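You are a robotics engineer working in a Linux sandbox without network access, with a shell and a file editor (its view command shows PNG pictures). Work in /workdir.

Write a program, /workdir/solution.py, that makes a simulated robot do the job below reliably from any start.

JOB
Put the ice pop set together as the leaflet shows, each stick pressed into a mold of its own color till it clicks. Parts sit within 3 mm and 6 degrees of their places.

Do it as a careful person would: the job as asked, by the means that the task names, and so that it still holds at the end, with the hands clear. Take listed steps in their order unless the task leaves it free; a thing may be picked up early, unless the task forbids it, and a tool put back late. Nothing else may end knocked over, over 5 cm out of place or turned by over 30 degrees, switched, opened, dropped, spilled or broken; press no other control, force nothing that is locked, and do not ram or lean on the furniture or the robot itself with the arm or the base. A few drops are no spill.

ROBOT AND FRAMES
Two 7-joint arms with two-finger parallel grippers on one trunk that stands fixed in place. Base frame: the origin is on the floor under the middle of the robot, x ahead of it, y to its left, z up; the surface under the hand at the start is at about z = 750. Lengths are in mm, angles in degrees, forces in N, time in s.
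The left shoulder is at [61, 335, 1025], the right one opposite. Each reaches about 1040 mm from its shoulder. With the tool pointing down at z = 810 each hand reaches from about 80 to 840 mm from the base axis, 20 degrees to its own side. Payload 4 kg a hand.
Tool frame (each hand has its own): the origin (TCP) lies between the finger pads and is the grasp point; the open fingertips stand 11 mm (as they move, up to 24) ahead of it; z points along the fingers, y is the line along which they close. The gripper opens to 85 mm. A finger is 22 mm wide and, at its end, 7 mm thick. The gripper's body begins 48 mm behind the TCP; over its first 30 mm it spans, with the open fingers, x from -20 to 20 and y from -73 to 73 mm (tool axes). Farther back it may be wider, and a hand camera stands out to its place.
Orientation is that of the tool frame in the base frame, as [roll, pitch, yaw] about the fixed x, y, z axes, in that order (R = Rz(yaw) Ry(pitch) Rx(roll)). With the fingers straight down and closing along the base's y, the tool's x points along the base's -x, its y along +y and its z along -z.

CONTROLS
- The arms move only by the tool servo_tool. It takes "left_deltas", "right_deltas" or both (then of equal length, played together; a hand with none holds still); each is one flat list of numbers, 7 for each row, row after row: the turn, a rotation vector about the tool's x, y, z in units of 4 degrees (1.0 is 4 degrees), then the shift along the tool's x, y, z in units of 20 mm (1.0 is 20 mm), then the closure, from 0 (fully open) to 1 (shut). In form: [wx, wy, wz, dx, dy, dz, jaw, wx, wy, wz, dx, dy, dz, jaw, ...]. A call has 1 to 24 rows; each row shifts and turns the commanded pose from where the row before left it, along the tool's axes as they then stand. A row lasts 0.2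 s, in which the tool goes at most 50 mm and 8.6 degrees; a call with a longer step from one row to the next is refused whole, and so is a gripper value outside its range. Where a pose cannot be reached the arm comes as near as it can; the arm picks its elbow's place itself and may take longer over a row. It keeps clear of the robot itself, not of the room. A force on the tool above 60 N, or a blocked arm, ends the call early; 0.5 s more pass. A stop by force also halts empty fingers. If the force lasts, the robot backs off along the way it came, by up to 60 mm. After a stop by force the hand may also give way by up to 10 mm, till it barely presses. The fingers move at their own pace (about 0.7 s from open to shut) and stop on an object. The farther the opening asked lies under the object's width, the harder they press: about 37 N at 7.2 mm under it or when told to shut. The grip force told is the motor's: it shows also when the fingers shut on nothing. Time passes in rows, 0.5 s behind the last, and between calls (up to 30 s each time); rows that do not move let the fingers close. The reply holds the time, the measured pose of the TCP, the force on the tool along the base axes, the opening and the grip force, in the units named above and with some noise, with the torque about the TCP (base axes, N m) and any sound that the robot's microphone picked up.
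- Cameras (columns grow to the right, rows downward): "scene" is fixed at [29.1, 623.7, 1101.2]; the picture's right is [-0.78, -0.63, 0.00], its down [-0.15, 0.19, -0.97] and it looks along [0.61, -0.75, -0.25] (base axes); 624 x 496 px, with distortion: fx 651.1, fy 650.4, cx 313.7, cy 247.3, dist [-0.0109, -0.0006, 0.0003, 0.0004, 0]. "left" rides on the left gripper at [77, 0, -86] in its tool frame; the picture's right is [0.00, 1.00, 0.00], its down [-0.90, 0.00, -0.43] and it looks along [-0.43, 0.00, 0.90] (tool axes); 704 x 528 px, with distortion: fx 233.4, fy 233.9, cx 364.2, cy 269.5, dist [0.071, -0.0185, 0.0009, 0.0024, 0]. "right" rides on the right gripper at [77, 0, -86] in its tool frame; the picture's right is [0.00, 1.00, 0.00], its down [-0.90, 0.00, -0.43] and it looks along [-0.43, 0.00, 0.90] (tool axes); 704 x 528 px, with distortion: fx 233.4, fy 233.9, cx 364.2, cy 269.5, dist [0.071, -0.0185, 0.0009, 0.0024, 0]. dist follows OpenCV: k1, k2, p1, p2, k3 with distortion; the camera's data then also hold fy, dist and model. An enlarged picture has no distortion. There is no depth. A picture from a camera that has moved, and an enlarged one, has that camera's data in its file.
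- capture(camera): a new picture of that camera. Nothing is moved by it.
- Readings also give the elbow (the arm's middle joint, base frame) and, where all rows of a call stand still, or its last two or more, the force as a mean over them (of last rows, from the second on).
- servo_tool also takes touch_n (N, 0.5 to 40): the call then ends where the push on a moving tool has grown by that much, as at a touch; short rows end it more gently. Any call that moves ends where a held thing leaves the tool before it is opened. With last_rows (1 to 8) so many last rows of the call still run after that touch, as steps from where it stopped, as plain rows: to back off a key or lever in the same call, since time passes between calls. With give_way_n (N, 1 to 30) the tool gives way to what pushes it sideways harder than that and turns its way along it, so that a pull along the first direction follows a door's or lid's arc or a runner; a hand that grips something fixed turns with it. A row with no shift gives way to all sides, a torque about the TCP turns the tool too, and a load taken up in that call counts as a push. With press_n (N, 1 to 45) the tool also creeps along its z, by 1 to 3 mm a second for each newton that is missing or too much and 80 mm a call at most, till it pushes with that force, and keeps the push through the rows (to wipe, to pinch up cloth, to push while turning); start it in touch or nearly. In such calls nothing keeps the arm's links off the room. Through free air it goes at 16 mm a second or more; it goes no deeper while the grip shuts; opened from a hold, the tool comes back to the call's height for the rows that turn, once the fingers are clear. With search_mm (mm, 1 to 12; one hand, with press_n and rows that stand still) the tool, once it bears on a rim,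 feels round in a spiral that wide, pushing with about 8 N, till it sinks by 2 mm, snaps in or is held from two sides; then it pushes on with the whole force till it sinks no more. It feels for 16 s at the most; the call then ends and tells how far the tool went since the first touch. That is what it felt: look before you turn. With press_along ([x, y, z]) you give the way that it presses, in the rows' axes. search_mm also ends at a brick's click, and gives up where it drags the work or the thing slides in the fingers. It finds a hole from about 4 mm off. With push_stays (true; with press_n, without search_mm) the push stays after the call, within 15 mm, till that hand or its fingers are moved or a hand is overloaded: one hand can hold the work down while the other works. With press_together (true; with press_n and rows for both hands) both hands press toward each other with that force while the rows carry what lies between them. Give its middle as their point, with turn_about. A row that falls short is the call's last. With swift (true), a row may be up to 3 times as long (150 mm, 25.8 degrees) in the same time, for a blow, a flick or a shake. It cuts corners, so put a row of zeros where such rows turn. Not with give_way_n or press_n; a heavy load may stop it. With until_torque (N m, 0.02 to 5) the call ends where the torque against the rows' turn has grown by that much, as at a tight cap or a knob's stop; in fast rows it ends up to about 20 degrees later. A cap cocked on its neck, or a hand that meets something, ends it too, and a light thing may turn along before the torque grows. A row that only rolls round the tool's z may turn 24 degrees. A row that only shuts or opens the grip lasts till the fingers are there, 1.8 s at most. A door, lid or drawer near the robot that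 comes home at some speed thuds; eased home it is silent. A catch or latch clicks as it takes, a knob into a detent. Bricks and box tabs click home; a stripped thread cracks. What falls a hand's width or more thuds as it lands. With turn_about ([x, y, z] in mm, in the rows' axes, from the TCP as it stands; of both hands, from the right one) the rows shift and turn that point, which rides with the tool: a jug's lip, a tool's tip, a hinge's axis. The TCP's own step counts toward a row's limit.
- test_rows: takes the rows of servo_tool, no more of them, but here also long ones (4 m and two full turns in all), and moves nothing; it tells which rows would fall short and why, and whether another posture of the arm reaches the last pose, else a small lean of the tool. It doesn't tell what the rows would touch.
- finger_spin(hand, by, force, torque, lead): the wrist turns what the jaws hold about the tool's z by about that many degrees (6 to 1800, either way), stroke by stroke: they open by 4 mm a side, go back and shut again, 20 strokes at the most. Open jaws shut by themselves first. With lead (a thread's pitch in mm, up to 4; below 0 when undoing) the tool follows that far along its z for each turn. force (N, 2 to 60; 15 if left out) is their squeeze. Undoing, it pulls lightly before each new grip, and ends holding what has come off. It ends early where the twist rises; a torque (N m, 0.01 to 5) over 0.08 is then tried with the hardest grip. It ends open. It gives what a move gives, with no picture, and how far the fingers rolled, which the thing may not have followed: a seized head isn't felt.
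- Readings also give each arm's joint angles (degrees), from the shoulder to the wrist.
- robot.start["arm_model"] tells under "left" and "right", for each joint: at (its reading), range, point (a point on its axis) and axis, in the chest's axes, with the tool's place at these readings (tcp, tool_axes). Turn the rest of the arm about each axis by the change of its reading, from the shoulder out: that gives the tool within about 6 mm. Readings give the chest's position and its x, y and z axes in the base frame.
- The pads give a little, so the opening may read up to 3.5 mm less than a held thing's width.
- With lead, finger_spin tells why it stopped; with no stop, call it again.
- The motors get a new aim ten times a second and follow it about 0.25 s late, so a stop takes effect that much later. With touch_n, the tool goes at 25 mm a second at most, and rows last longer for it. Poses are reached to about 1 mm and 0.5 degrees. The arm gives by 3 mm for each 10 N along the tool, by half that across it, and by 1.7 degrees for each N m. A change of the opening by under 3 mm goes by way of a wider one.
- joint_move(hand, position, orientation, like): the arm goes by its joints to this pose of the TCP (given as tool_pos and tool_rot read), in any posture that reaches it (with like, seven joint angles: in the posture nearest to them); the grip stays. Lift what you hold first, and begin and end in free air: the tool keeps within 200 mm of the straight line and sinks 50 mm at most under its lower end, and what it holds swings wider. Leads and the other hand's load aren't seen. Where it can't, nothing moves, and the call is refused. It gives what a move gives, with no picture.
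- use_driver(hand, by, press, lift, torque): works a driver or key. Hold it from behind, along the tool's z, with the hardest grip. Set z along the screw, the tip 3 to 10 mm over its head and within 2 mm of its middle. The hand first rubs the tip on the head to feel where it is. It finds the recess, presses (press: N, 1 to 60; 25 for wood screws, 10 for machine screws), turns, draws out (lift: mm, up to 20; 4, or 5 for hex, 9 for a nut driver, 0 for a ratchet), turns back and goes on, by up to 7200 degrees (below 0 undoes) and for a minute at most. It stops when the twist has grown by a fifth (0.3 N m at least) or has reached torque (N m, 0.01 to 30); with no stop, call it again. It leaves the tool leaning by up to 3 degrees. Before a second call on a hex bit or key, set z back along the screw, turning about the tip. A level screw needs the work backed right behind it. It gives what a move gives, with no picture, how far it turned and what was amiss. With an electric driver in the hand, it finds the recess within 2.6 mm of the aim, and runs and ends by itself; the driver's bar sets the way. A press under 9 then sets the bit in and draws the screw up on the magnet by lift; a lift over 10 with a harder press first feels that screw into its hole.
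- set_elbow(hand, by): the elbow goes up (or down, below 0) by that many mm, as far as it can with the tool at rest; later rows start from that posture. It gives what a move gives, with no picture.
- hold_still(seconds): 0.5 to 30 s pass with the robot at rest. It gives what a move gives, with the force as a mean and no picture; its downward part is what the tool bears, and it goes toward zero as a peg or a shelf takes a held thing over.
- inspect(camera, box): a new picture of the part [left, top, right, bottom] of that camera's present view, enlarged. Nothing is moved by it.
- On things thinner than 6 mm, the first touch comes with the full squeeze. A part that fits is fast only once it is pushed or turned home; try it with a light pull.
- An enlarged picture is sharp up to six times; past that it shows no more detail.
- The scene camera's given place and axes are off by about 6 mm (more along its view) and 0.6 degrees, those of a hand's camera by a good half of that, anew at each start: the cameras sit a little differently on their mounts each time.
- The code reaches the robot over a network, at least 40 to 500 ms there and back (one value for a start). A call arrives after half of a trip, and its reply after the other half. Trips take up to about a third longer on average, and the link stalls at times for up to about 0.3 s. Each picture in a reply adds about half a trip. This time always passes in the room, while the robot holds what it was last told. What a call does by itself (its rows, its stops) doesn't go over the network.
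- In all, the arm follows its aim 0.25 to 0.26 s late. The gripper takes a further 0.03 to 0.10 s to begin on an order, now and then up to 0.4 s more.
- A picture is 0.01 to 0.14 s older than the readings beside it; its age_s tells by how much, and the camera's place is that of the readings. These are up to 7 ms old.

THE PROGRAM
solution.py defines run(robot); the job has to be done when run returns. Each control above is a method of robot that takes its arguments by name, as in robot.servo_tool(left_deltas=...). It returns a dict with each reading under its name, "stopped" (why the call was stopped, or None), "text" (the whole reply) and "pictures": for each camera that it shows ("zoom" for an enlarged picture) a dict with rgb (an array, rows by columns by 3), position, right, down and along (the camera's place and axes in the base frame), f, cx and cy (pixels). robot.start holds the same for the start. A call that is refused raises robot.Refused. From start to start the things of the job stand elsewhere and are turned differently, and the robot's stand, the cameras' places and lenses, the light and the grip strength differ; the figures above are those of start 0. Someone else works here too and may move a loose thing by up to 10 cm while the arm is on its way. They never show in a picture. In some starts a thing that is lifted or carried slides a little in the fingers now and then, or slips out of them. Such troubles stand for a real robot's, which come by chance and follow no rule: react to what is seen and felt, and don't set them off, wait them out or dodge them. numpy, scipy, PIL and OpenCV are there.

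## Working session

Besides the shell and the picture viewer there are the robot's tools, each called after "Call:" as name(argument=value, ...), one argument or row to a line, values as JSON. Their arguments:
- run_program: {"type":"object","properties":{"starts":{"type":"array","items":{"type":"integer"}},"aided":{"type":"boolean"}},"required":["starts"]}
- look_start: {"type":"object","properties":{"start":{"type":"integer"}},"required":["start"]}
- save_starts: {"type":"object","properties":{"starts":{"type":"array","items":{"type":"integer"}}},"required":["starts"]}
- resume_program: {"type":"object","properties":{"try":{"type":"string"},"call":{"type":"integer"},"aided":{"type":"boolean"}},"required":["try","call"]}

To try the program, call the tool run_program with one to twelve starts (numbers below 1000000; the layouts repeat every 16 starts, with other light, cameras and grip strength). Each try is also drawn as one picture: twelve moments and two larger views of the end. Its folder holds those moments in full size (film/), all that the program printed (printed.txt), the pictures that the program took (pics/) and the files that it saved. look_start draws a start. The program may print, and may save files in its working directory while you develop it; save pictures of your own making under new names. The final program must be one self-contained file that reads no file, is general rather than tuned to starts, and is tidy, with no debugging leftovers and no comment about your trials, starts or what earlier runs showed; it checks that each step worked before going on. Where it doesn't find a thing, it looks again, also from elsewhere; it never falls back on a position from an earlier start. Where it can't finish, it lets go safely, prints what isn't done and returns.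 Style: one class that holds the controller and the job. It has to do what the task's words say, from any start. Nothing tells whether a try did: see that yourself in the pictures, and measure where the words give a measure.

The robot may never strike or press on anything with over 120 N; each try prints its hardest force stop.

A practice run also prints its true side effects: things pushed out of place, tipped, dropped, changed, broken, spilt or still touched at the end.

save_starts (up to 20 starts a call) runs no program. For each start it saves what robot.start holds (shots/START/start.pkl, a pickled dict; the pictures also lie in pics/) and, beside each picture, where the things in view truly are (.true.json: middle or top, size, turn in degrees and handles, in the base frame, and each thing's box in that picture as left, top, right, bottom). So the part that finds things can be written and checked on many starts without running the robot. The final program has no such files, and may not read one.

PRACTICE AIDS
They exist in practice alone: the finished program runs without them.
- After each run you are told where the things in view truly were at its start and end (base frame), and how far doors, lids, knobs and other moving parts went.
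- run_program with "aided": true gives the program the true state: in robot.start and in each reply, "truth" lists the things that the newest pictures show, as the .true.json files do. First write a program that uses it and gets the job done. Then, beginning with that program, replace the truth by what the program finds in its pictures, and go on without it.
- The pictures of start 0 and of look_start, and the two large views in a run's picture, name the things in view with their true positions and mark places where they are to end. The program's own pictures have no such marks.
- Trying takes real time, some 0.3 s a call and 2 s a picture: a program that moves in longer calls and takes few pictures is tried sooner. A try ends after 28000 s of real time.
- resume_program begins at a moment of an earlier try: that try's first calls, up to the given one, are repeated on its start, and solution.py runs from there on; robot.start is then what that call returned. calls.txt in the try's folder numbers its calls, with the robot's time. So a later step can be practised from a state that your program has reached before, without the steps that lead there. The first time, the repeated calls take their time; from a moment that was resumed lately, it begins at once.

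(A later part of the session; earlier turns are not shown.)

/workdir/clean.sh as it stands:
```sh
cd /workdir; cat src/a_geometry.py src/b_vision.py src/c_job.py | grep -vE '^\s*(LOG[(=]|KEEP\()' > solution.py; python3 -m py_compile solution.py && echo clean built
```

```bash
cd /workdir; sh clean.sh; for s in 67 68 71 74; do echo -n "$s: "; grep -E 'check white plate|TURN|PLAN white' runs/024_start$s/log.txt | tail -n 2 | cut -c1-100 | tr '\n' '|'; echo; done; for s in 69 70; do echo == $s; grep -A200 'FORCED DROP' runs/024_start$s/log.txt | grep -B1 -A22 -m1 'PLAN white' | cut -c1-170; done
```

```text
clean built
67: 398 #64 check white plate False 0.83 err [-1.2  0.5  0.9] tilt 50/51|398 #64 PLAN white plate [648.8  41.5 815.9] right 56 70 2.2 [ 0.   0.9 -0.5] [587.1  30.2 852. ] Tr|
68: 333 #54 check white plate False 0.76 err [-0.8 -0.3 -0.2] tilt 60/60|333 #54 PLAN white plate [639.2 -71.3 818.8] right 56 70 2.8 [ 0.   0.9 -0.5] [587.8 -69.2 851.5] Tr|
71: 288 #51 check white plate False 0.67 err [-0.4  0.5  1.8] tilt 44/45|288 #51 PLAN white plate [608.6  31.5 813.8] right 56 70 2.3 [ 0.   0.7 -0.7] [538.7  31.1 852.8] Tr|
74: 261 #48 check white plate False 0.8 err [-0.7 -0.4  0.4] tilt 55/56|261 #48 PLAN white plate [643.3  26.6 817.4] right 56 70 2.5 [ 0.   0.9 -0.5] [587.8  30.2 851.6] Tr|
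== 69
287 #48 survey []
287 #48 PLAN white plate [659.9  83.9 794.1] right 56 70 2.0 [ 0.   0.5 -0.9] [537.   80.  851.8] True 287.4
293 #48 travel right 1 [-27.  33.   1.  78. -22.  73. 126.] [ 40.  62.  11.  35.  -4.  75. -33.] 3.3
302 #49 before grasp 0.7 [ 0.   0.  -0.  -0.6  0.1  0.1] at [660.   84.6 794.2]
305 #49 down -0.0 [-0.1 -0.   0.1  0.9 -0.   0.2]
307 #49 width 0.0 56
313 #49 PRINT the right arm has no free way; looking again
315 #49 travel right 1 [ 41.  61.  16.  34.  -9.  76. -31.] [ 29.   3.  -0. 116.  -8.  40. 111.] 2.9
323 #50 travel right 1 [ 25.   2.  -4. 116.  -8.  40. 111.] [ 12.  41.  -0.  64. -20.  75.  82.] 1.1
326 #51 travel right 1 [ 12.  41.   1.  64. -20.  76.  83.] [ -0.  31.  -0.  76. -13.  71.  94.] 0.3
329 #52 travel right 1 [  0.  31.   1.  76. -13.  71.  95.] [ 62.  -8.  67. 125. -18.  44. 153.] 2.5
334 #53 travel right 1 [ 58. -10.  64. 126. -15.  43. 151.] [ 66. -32.  95. 118.  -1.  50. 129.] 2.1
337 #54 travel right 1 [ 63. -35.  93. 119.   3.  50. 127.] [ -8.  22.  23.  96. -32.  61.  90.] 1.6
341 #55 travel right 1 [ -8.  22.  24.  97. -32.  61.  90.] [-97.  32. -37. 105. -39.  95.  86.] 2.9
346 #55 travel left 1 [-70.   9.   1. 107. -45.  98.  36.] [ 13.   2.  -0. 120. -22.  41. 137.] 2.1
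352 #56 travel left 1 [ 11.   2.  -2. 120. -22.  41. 136.] [ 12.  42.  -0.  55. -13.  85.  79.] 1.3
356 #57 travel left 1 [ 12.  42.  -0.  55. -13.  84.  79.] [-17.  36.  -0.  74. -25.  77. 115.] 0.8
360 #58 travel left 1 [-16.  36.   2.  74. -26.  77. 115.] [ 73. -21.  78. 120.  -0.  49. 142.] 2.9
365 #59 travel left 1 [ 71. -24.  76. 122.   3.  48. 140.] [ 67. -32.  94. 117.   6.  48. 122.] 1.8
367 #60 travel left 1 [ 64. -32.  94. 119.   6.  48. 124.] [ -5.  29.  38.  92. -41.  68. 102.] 1.7
371 #61 check white foot True 0.98 err [-0.3  0.2  0.2] tilt 0/0
371 #61 check blue leg True 0.92 err [-0.  -0.  -1.2] tilt 1/0
371 #61 check blue leg True 0.83 err [-0.3 -0.  -0.5] tilt 0/0
371 #61 check red stick False 0.94 err [-0.6 -0.2  0.1] tilt 104/104
== 70
361 #53 placed 0.94 [-0.  -0.9  0.2 -1.7  1.8  2.3] err [ 0.9  0.6 -2.4] tilt 2/0
361 #53 PLAN white plate [692.9 -69.2 797. ] left 10 24 0.7 [ 0.5  0.  -0.9] [590.3 -69.1 847.4] True 361.4
364 #53 travel left 1 [ 21.  50. -16.  58.  11.  76. 144.] [ 29.  49.  13.  69. 133. -44. 101.] 3.6
372 #54 before grasp 0.97 [-0.  -0.   0.1 -0.2 -0.2  0.1] at [692.7 -69.  797.1]
376 #54 down -0.4 [ 0.3 -0.1 -0.3  0.4 -1.4 -0.3]
378 #54 width 0.0 10
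383 #54 travel left 1 [ 29.  49.  14.  69. 132. -45. 101.] [ 48.  63.  44.  39. 148. -71.  66.] 2.9
386 #55 before grasp 0.98 [-0.  -0.   0.  -0.3  0.3 -0.1] at [693.  -68.7 797.1]
390 #55 down 0.0 [ 0.  -0.1  0.2  0.6  0.1 -0. ]
391 #55 width 40.2 41
395 #55 travel left 2 [ 49.  62.  48.  39. 145. -74.  68.] [  8.  55.  -0. 101.  83. -87.  66.] 1.7
401 #55 TURN OVER left (np.int64(56), np.float64(2.5974062273801377), True, array([-0. ,  0.5, -0.9]))
402 #55 travel right 1 [-86.  29. -19. 106. -46.  95. 109.] [ 11.  24.   0.  78. -31.  74. -93.] 4.1
413 #57 before grasp 0.23 [-0.   0.3  0.   0.4  0.  -0.9] err [1.3 0.9 0.9] tilt 90/89
413 #57 travel right 1 [ 10.  24.  -2.  78. -30.  74. -93.] [-63.   5.   0. 102. -44.  96. -11.] 2.4
419 #57 PRINT the white plate is no longer where it was; looking again
419 #57 travel left 2 [  7.  55.  -1. 101.  83. -86.  66.] [ 48.  63.  44.  38. 148. -73.  66.] 3.5
431 #59 in hand 0.5 [-0. -0.  0.  0. -0.  0.] err [ 0.  -1.1 -1.4] tilt 163/164
441 #59 travel left 1 [ 49.  62.  45.  40. 147. -72.  67.] [ 19.  20. -24.  91.  16.  61. 132.] 2.8
450 #60 travel left 1 [ 17.  21. -27.  90.  18.  61. 131.] [ 10.  38.  -0.  67. -21.  68.  87.] 0.9
454 #61 travel left 1 [  9.  38.  -3.  67. -19.  68.  86.] [ -9.  40.  -0.  66. -23.  76. 106.] 0.4
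457 #62 travel left 1 [-10.  40.  -1.  67. -22.  76. 106.] [ -1.  -2.  -0. 119. -18.  45. 146.] 1.1
460 #63 travel left 1 [ -6.  -2.  -5. 119. -18.  45. 147.] [ 66. -29.  83. 117.   7.  48. 150.] 3.1
465 #64 travel left 1 [ 64. -32.  80. 119.  11.  48. 148.] [ -4.  31.  36.  89. -45.  68.  99.] 1.7
```

```bash
cd /workdir && ls && wc -l src/*.py solution.py sol_019.py && cat build.sh clean.sh
```

```text
__pycache__
b.py
build.sh
chk.py
clean.sh
dev.py
dev2.py
e.py
e019.txt
fitdims.py
g0.py
gr.py
lg.sh
lib0.py
lib1.py
mkresume.py
mont.py
pics
rect.py
runs
shots
sm.py
sol_019.py
solution.py
span.sh
src
src_v1
src_v2
src_v3
src_v4
src_v5
start0
sub.py
t1.py
t10.py
t11.py
t12.py
t13.py
t14.py
t15.py
t16.py
t17.py
t18.py
t19.py
t2.py
t20.py
t21.py
t22.py
t23.py
t24.py
t25.py
t26.py
t27.py
t3.py
t4.py
t5.py
t6.py
t7.py
t8.py
t9.py
v
v1.py
v2.py
v3.py
v4.py
v5.py
verify.py
   308 src/a_geometry.py
   440 src/b_vision.py
   997 src/c_job.py
   118 src/core0.py
    85 src/z_dev.py
  1720 solution.py
  1652 sol_019.py
  5320 total
cd /workdir; cat src/a_geometry.py src/b_vision.py src/c_job.py src/z_dev.py > solution.py; python3 -m py_compile solution.py && echo built
cd /workdir; cat src/a_geometry.py src/b_vision.py src/c_job.py | grep -vE '^\s*(LOG[(=]|KEEP\()' > solution.py; python3 -m py_compile solution.py && echo clean built
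```

```bash
cd /workdir && cat src/c_job.py | sed -n 1,420p
```

```text
# ------------------------------------------------------------------------------ the job

STEPS = ('leg', 'plate', 'mold', 'stick')
# How far above its seat each part is clear of what takes it, and the push that seats it.
ENTRY = {'leg': 20, 'plate': 14, 'mold': 70, 'stick': 50}
PUSH = {'leg': 10, 'plate': 10, 'mold': 6, 'stick': 15}
# Molds and sticks have play; by more than so many degrees they may not be left askew.
TWIST = {'leg': np.inf, 'plate': np.inf, 'mold': 2.5, 'stick': 4.5}
# Lower than this above its seat a stick binds in its mold and would lift it.
BINDING = 28
# The tilts in which each part rests on the table, and the radius of a view that holds it.
RESTS = {'leg': [(90, -90)], 'plate': [(0,)], 'mold': [(0,), (86, -86)], 'stick': [(104, -104)]}
SIZE = {'leg': 65, 'plate': 125, 'mold': 65, 'stick': 65}
OTHER = {'left': 'right', 'right': 'left'}
HALF_TURNS = pose(rotation=turn('z', (0, 180)))
HEADINGS = range(0, 360, 45)
# The plate looks alike from both faces, and the fingers fit through its two middle holes.
OVERTURN = pose((0, 0, -22), turn('x', 180))
THROUGH_HOLES = pose((0, 0, fingertip(41) - 17), turn('y', 180)) @ HALF_TURNS


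class Trouble(Exception):
    """A step did not go as planned."""


class Assembler:
    """Finds the parts with the hand cameras and fits them, one hand working at a time."""

    def __init__(self, robot):
        self.robot, self.reading = robot, robot.start
        chest = pose(self.reading['chest position'], np.transpose(self.reading['chest axes']))
        self.arms = {hand: read_arm(robot.start['arm_model'][hand], chest) for hand in SIDES}
        self.scene_camera = robot.start['pictures']['scene']['position']
        self.mounts = dict.fromkeys(SIDES, MOUNT)
        self.closure = dict.fromkeys(SIDES, 0)
        self.random = np.random.default_rng(0)
        self.parked, self.held, self.setbacks, self.clicked = set(), None, 0, False
        self.fixtures, self.parts, self.places = [], [], []
        # Until the board is found, the hands keep high above the middle of the table.
        self.board, self.table = pose((560, 0, 775)), 870
        self.ground = skin([box((780, 1100), (-500, 500), (1030, 1040))], 10)

    # ---- readings

    def tool(self, hand):
        return pose(self.reading[f'{hand}_tool_pos'], turn('xyz', self.reading[f'{hand}_tool_rot']))

    def joints(self, hand):
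        return np.array(self.reading[f'{hand}_joint angles'])

    def opening(self, hand):
        return np.float64(self.reading[f'{hand}_gripper_width'])

    def holds(self, hand):
        return self.held is not None and self.held.hand == hand

    # ---- free room

    def room(self, things, middle=None):
        """The terrain with these things in it: all of it roughly, or finely round a middle."""
        points = np.vstack([self.ground] + [apply(thing.pose, surface(thing.kind, 1.6))
                                            for thing in things])
        if middle is None:
            return terrain(points, (500, 0), 900, 4, [8], self.table)
        return terrain(points, middle, 130, 1, CROWDING, self.table)

    def others(self, thing):
        return [other for other in self.parts if other is not thing]

    def loose(self):
        return [thing for thing in self.parts if not thing.seated]

    def lying(self):
        return self.others(self.held and self.held.thing)

    def outer_points(self, hand):
        """Points on a hand and on what it holds, in the tool's frame."""
        points = [HAND_POINTS, thinned(opened(FINGER_POINTS, self.opening(hand)), 8)]
        if self.holds(hand):
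            points.append(apply(inv(self.held.grasp), surface(self.held.thing.kind, 8)))
        return np.vstack(points)

    def ceiling(self):
        """A height that is well above all the parts that are not in a hand."""
        tops = [body[..., 2].max() for body in bodies(self.lying()) + self.fixtures]
        return max(tops, default=self.table) + 22

    def aloft(self, hand, tool):
        """A tool pose, raised until the hand and its load are above all the parts."""
        lowest = apply(tool, self.outer_points(hand))[:, 2].min()
        return raised(tool, max(self.ceiling() - lowest, 0))

    def inward(self, points):
        """The shift that takes each point to where a dropped part would not bounce off the table."""
        offset = points - self.board[:3, 3]
        return np.clip(offset, (-160, -360, -np.inf), (np.inf, 400, np.inf)) - offset

    def hand_room(self, tools, things):
        """How far the hand's body and the wrist stay above some things, for each pose."""
        return headroom(self.room(things), apply(tools, HAND_POINTS))[8]

    # ---- motion

    def servo(self, hand, rows, **options):
        for first in range(0, len(rows), 24):
            deltas = [float(value) for row in rows[first:first + 24]
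                      for value in (*row[:3] / 4, *row[3:] / 20, self.closure[hand])]
            self.reading = self.robot.servo_tool(**{f'{hand}_deltas': deltas}, **options)
            self.clicked |= bool(re.search('heard:.*(snap|click)', self.reading['text']))
            if self.reading['stopped']:
                break
        self.check_hold(hand)

    def check_hold(self, hand):
        if self.holds(hand) and self.opening(hand) < self.held.width / 2:
            raise Trouble(f'the {name(self.held.thing)} slipped out')

    def slide(self, hand, goal, step, **options):
        """Goes straight to a pose, so many mm a row, and tells how far above it the tool ends."""
        way = difference(self.tool(hand), goal)
        count = int(max(norm(way[3:]) / step, norm(way[:3]) / 5)) + 1
        poses = motion(np.linspace(0 * way, way, count + 1))
        self.servo(hand, [difference(*pair) for pair in zip(poses, poses[1:])], **options)
        return self.tool(hand)[2, 3] - goal[2, 3]

    def grip(self, hand, opening):
        closure = float(np.clip(1 - opening / 85, 0, 1))
        if closure != self.closure[hand]:
            self.closure[hand] = closure
            self.servo(hand, [np.zeros(6)])

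    def rise(self, hand):
        """Draws a hand straight up, gently at first, until it is above all the parts."""
        goal = self.aloft(hand, self.tool(hand))
        if goal[2, 3] > self.tool(hand)[2, 3] + 30:
            self.slide(hand, raised(self.tool(hand), 22), 6)
        if goal[2, 3] > self.tool(hand)[2, 3] + 3 and self.slide(hand, goal, 22) < -15:
            raise Trouble(f'the {hand} hand could not rise')

    def draw_in(self, hand):
        """Carries a part low over the table and away from its edge, if there is room."""
        tool, land, points = self.tool(hand), self.room(self.lying()), self.outer_points(hand)
        for share, height in product((1, .6), (30, 55, 80)):
            shift = share * self.inward(tool[:3, 3])
            path = pose(np.linspace(0 * shift, shift, 12)) @ raised(tool, height)
            if (norm(shift) > 25 and headroom(land, apply(path, points))[8].min() > 12
                    and self.within_reach(hand, self.aloft(hand, path[-1]), 45)):
                LOG('draw in', shift, height)
                self.slide(hand, path[0], 6)
                self.slide(hand, path[-1], 12)
                return

    def within_reach(self, hand, goal, change):
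        """Whether the arm reaches a pose with no joint turned by more than some degrees."""
        angles, strain = postures(self.arms[hand], goal[None])
        return (np.isfinite(strain) & (abs(angles - self.joints(hand)).max(-1) < change)).any()

    def hop(self, hand, goal, angles):
        """One move by the joints, to the posture nearest to some angles; tells if it was taken."""
        orientation = roll_pitch_yaw(goal[:3, :3])
        try:
            self.reading = self.robot.joint_move(hand=hand, position=goal[:3, 3].tolist(),
                                                 orientation=orientation.tolist(), like=angles.tolist())
        except self.robot.Refused:
            return False
        self.check_hold(hand)
        if self.reading['stopped']:
            raise Trouble(f"the {hand} arm was stopped: {self.reading['stopped']}")
        return True

    def edge(self, hand, goal):
        """A short move in the arm's present posture: by the joints if it can, as that is more exact."""
        if not (self.within_reach(hand, goal, 35) and self.hop(hand, goal, self.joints(hand))):
            self.slide(hand, goal, 5, touch_n=8)
        if norm(difference(goal, self.tool(hand))) > 5:
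            raise Trouble(f'the {hand} hand fell short of its aim')

    def swing(self, hand, end, goal=None):
        """Turns the joints evenly to some angles, in pieces over which the tool keeps fairly straight.

        No piece ends with the wrist stretched out, where a pose leaves the posture open.
        """
        path = np.linspace(self.joints(hand), end, 21)
        tools = forward(self.arms[hand], path)[0]
        track = tools[:, :3, 3]
        if (norm(track - np.linspace(track[0], track[-1], 21), axis=1).max() < 150
                and track[:, 2].min() > track[[0, -1], 2].min() - 35
                and self.hop(hand, tools[-1] if goal is None else goal, end)):
            return True
        middle = path[max(range(4, 17), key=lambda k: min(abs(path[k, 5]), 20) - abs(k - 10))]
        return (abs(end - path[0]).max() > 25
                and self.swing(hand, middle) and self.swing(hand, end, goal))

    def links(self, hand, angles):
        """The tool's poses and points along the arm, from the shoulder out, for rows of angles."""
        tools, joints = forward(self.arms[hand], angles)
        chain = [joints[:, 1], joints[:, 3], joints[:, 5], tools[:, :3, 3]]
        return tools, np.hstack([np.linspace(*pair, 5, axis=1) for pair in zip(chain, chain[1:])])

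    def ways(self, hand, start, end, first_spread):
        """Lists of postures by which the arm passes all things and the other arm, direct ones first."""
        land, points = self.room(self.lying()), self.outer_points(hand)
        other_arm = self.links(OTHER[hand], self.joints(OTHER[hand])[None])[1][0]

        def clearances(first, last):
            count = int(abs(last - first).max() / 2) + 2
            tools, arm = self.links(hand, np.linspace(first, last, count))
            x, y, _ = (tools[:, :3, 3] - self.board[:3, 3]).T
            over_table = np.minimum(x + 240, 480 - abs(y))
            return np.array([headroom(land, apply(tools, points))[8] - 12,
                             headroom(land, arm[:, 4:10])[8] - 90,
                             norm(arm[:, :, None] - other_arm, axis=-1).min((1, 2)) - 190,
                             norm(arm - self.scene_camera, axis=-1).min(1) - 130,
                             arm[:, 10:, 0].min(1) - 165, 660 - abs(tools[:, 1, 3]),
                             over_table if self.holds(hand) else tools[:, 0, 3]])

        least = np.minimum(np.minimum(clearances(start, start), clearances(end, end)) - 3, 0)[:, :1]
        limits = self.arms[hand].limits + [[12], [-12]]
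        for spread in np.linspace(first_spread, 45, 120):
            via = np.clip((start + end) / 2 + spread * self.random.normal(size=7), *limits)
            way = [via, end] if spread else [end]
            if all((clearances(*pair) > least).all() for pair in zip([start] + way, way)):
                yield way

    def travel(self, hand, goals, then=None, prices=0):
        """Takes a hand to the handiest of some poses, in a posture that suits the next pose too."""
        self.parked.discard(hand)
        goals, spread = np.reshape(goals, (-1, 4, 4)), 0
        angles, strain = postures(self.arms[hand], goals)
        if then is not None:
            strain = np.maximum(strain, np.minimum(postures(self.arms[hand], then[None])[1], 50))
        nearest = norm(self.links(hand, angles.reshape(-1, 7))[1] - self.scene_camera, axis=-1).min(1)
        strain += np.reshape(prices, (-1, 1)) + np.maximum(190 - nearest, 0).reshape(strain.shape) / 10
        for _ in range(8):
            cost = strain + abs(angles - self.joints(hand)).max(-1) / 50
            index = np.unravel_index(cost.argmin(), cost.shape)
            if np.isinf(cost[index]):
                break
            way = next(self.ways(hand, self.joints(hand), angles[index], spread), None)
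            LOG('travel', hand, way and len(way), self.joints(hand).round(), angles[index].round(), round(cost[index], 1))
            if (way and all(self.swing(hand, via) for via in way[:-1])
                    and self.swing(hand, way[-1], goals[index[0]])):
                return
            strain[abs(angles - angles[index]).max(-1) < (1 if way else 25)] = np.inf
            spread = 15 if way else spread
        raise Trouble(f'the {hand} arm has no free way')

    def park(self, hand):
        """Takes a hand aside, to where its camera overlooks the other's work."""
        if hand not in self.parked:
            target = self.board[:3, 3] + (0, 0, 70)
            goals = [aimed(np.array((350, y * SIDES[hand], 1170)), target, heading)
                     for y, heading in product((560, 510, 450), HEADINGS)]
            self.travel(hand, goals, prices=np.repeat((0, 2, 4), len(HEADINGS)))
            self.parked.add(hand)

    # ---- looking

    def look(self, hand, target, radius):
        """An enlarged picture of what lies within a radius of the target."""
        camera, tool = self.robot.start['pictures'][hand], self.tool(hand)
        view = Record(hand=hand, tool=tool, pose=tool @ self.mounts[hand], f=camera['f'],
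                      centre=np.array((camera['cx'], camera['cy'])),
                      hands=hand_solids(tool, self.opening(hand))[:-len(WRIST)]
                      + hand_solids(self.tool(OTHER[hand]), self.opening(OTHER[hand])))
        size = np.array(camera['rgb'].shape[1::-1])
        middle, depth = project(view, np.array(target))
        half = size / 2 * np.clip(2 * radius * view.f / depth / size[1], 1 / 6, 1)
        middle = np.clip(middle, half, size - half)
        frame = np.r_[middle - half, middle + half].astype(int)
        reply = self.robot.inspect(camera=hand, box=frame.tolist())
        picture = reply['pictures']['zoom']
        view.f, view.centre = picture['f'], np.array((picture['cx'], picture['cy']))
        view.maps = colour_maps(picture['rgb'])
        KEEP(self, view, picture, reply)
        return view

    def look_from(self, hand, eye, target, radius, headings=HEADINGS):
        """A picture from a given place; after a setback, from a slightly different one each time."""
        eye = eye + self.random.uniform(-1, 1, 3) * (35, 35, 10) * (self.setbacks > 0)
        self.park(OTHER[hand])
        self.grip(hand, 85)
        self.travel(hand, [aimed(eye, target, heading) for heading in headings])
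        return self.look(hand, target, radius)

    def look_with_both(self, target, radius):
        return [self.look(hand, target, radius) for hand in SIDES]

    def sights(self, thing, views):
        """Some views, each with the cover of all that may hide a part there."""
        return [(view, cover(view, self.fixtures + bodies(self.others(thing)))) for view in views]

    def find_board(self):
        """Finds the foot and the plate, and on them measures how the cameras sit on the hands."""
        views = [self.look_from(hand, (x, 130 * side, 1150), (560 + x / 8, 50 * side, 770), 330)
                 for hand, side in SIDES.items() for x in (580, 380)[::side]]
        plate = find_white('plate', views, [776])
        foot = find_white('foot', views, [775], plate)
        mounts = dict(self.mounts)
        if calibrate(views, [foot, plate], mounts) < .6:
            raise Trouble('the foot and the plate are not to be seen')
        self.mounts, self.parts = mounts, [foot, plate]
        self.lay_out(foot)
        middle = apply(foot.pose, np.array([(0, 70, 0)]))[0]
        for hand, side in list(SIDES.items())[::-1]:
            for x, y, z, heading in ((-110, 0, 250, 210), (-30, -40, 250, 290), (-10, 30, 230, 370)):
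                views.append(self.look_from(hand, middle + (x, y * side, z), middle, 150,
                                            [(heading + by) * side for by in (-20, 0, 20)]))
            views.append(self.look(OTHER[hand], middle, 170))
        agreement = calibrate(views, [foot, plate], self.mounts)
        LOG('calibrated', agreement, foot.pose[:3, 3], plate.pose[:3, 3], [m[:3, 3] for m in self.mounts.values()])
        if agreement < .5:
            raise Trouble('the cameras could not be measured')
        self.lay_out(foot)

    def lay_out(self, foot):
        """Sets the board, its fixtures and the leaflet round the foot."""
        foot.seated = True
        self.board, self.table = foot.pose, foot.pose[2, 3] - 25
        self.fixtures = [apply(self.board, body) for body in FIXTURES]
        self.ground = apply(self.board, np.vstack([skin([BOARD[1:], PAGE], 2), skin([CLUTTER], 6),
                                                   skin(FIXTURES, 1.6)]))

    def read_leaflet(self):
        """Lists the places to be filled, with the colours that the leaflet gives them."""
        page = self.board @ LEAFLET
        panel = apply(page, np.array([(124, 72, 0)]))[0]
        for hand, offset in (('left', (-300, 120, 230)), ('right', (-280, 0, 220)),
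                             ('right', (-200, -80, 280))):
            layout = read_panel(self.look_from(hand, panel + offset, panel, 110), page)
            if layout:
                break
        else:
            raise Trouble('the leaflet could not be read')

        def place(kind, colour, base, position, yaw=0, rank=0):
            self.places.append(Record(kind=kind, colour=colour, base=base, thing=None, rank=rank,
                                      load=None, offset=pose(position, turn('z', yaw))))
            return self.places[-1]

        foot = Record(thing=self.parts[0])
        plate = place('plate', 'white', foot, (0, 0, 77))
        for at in SOCKETS:
            place('leg', 'blue', foot, (*at, 35), 90).load = plate
        for at, colour in zip(HOLES, layout):
            mold = place('mold', colour, plate, (*at, -35), rank=at[0] != 0)
            mold.load = place('stick', colour, mold, (0, 0, 41), rank=at[1] < 0)
        self.places.sort(key=lambda place: (STEPS.index(place.kind), place.rank))

    def seat(self, place):
        """The pose that a part is to have in a place."""
        base = place.base
        return (base.thing.pose if base.thing else self.seat(base)) @ place.offset

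    def nearest_seat(self, thing, place):
        """Of the two ways round in which a part can sit in a place, the one nearer to its pose."""
        return max(self.seat(place) @ HALF_TURNS, key=lambda frame: frame[:3, 0] @ thing.pose[:3, 0])

    def within(self, thing, place, height=3.5, angle=6):
        """Whether a part stands true in a place of its own, at most so high above the seat."""
        error = difference(self.nearest_seat(thing, place), thing.pose)
        return ((thing.kind, thing.colour) == (place.kind, place.colour)
                and norm(error[:3]) < angle and norm(error[3:5]) < 3.5 and -3.5 < error[5] < height)

    def entered(self, thing, place):
        """Whether a part has gone some way into a place of its own."""
        height = BINDING if thing.kind == 'stick' else ENTRY[thing.kind] / 2
        return self.within(thing, place, height, 15)

    def settle(self, thing, place):
        """Counts a part as fitted, and from now on as turned the way that its place is."""
        if thing.kind == 'plate':
            thing.pose = thing.pose @ inv(self.nearest_seat(thing, place)) @ self.seat(place)
        else:
            thing.pose = self.seat(place)
        thing.seated, place.thing = True, thing

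    def missing(self):
        wanted = [(place.kind, place.colour) for place in self.places]
        for thing in self.parts[1:]:
            wanted.remove((thing.kind, thing.colour))
        return wanted

    def survey(self):
        """Looks over the whole table: checks the known parts and seeks the others."""
        middle = self.board[:3, 3]
        for attempt in range(3):
            views = []
            for hand in sorted(SIDES, key=self.parked.__contains__):
                for x, y in ((350, 80), (620, 70), (610, 270), (340, 270), (340, 450), (580, 460)):
                    eye = np.array((x, y * SIDES[hand] + middle[1] / 3, self.table + 335))
                    ahead = x - 50 if attempt == 1 else middle[0] + (x - 480) * .45
                    target = (ahead, eye[1] * (1.05 if attempt else .9), self.table + 20)
                    eye += ((0, 0, 0), (25, 30, 0), (-25, -30, 10))[attempt]
                    views.append(self.look_from(hand, eye, target, 330 if attempt else 270))
            self.update(views)
            if not self.missing():
                break
        LOG('survey', self.missing())

    def refit(self, thing, views, spread):
        sights = showing(self.sights(thing, views), thing.pose[:3, 3])
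        if not sights:
            return 0
        fit = refine(thing, sights, spread)
        lay_flat(thing, sights, fit)
        LOG('check', thing.colour, thing.kind, thing.seated, round(fit, 2), ERR(thing))
        return fit

    def fit_rack(self, frame, views):
        """Sets the foot at a pose with all that is fitted on it, and tells how well it fits there."""
        foot = self.parts[0]
        foot.pose = frame
        for place in self.places:
            if place.thing:
                place.thing.pose = self.seat(place)
        return self.refit(foot, views, SEATED)
```

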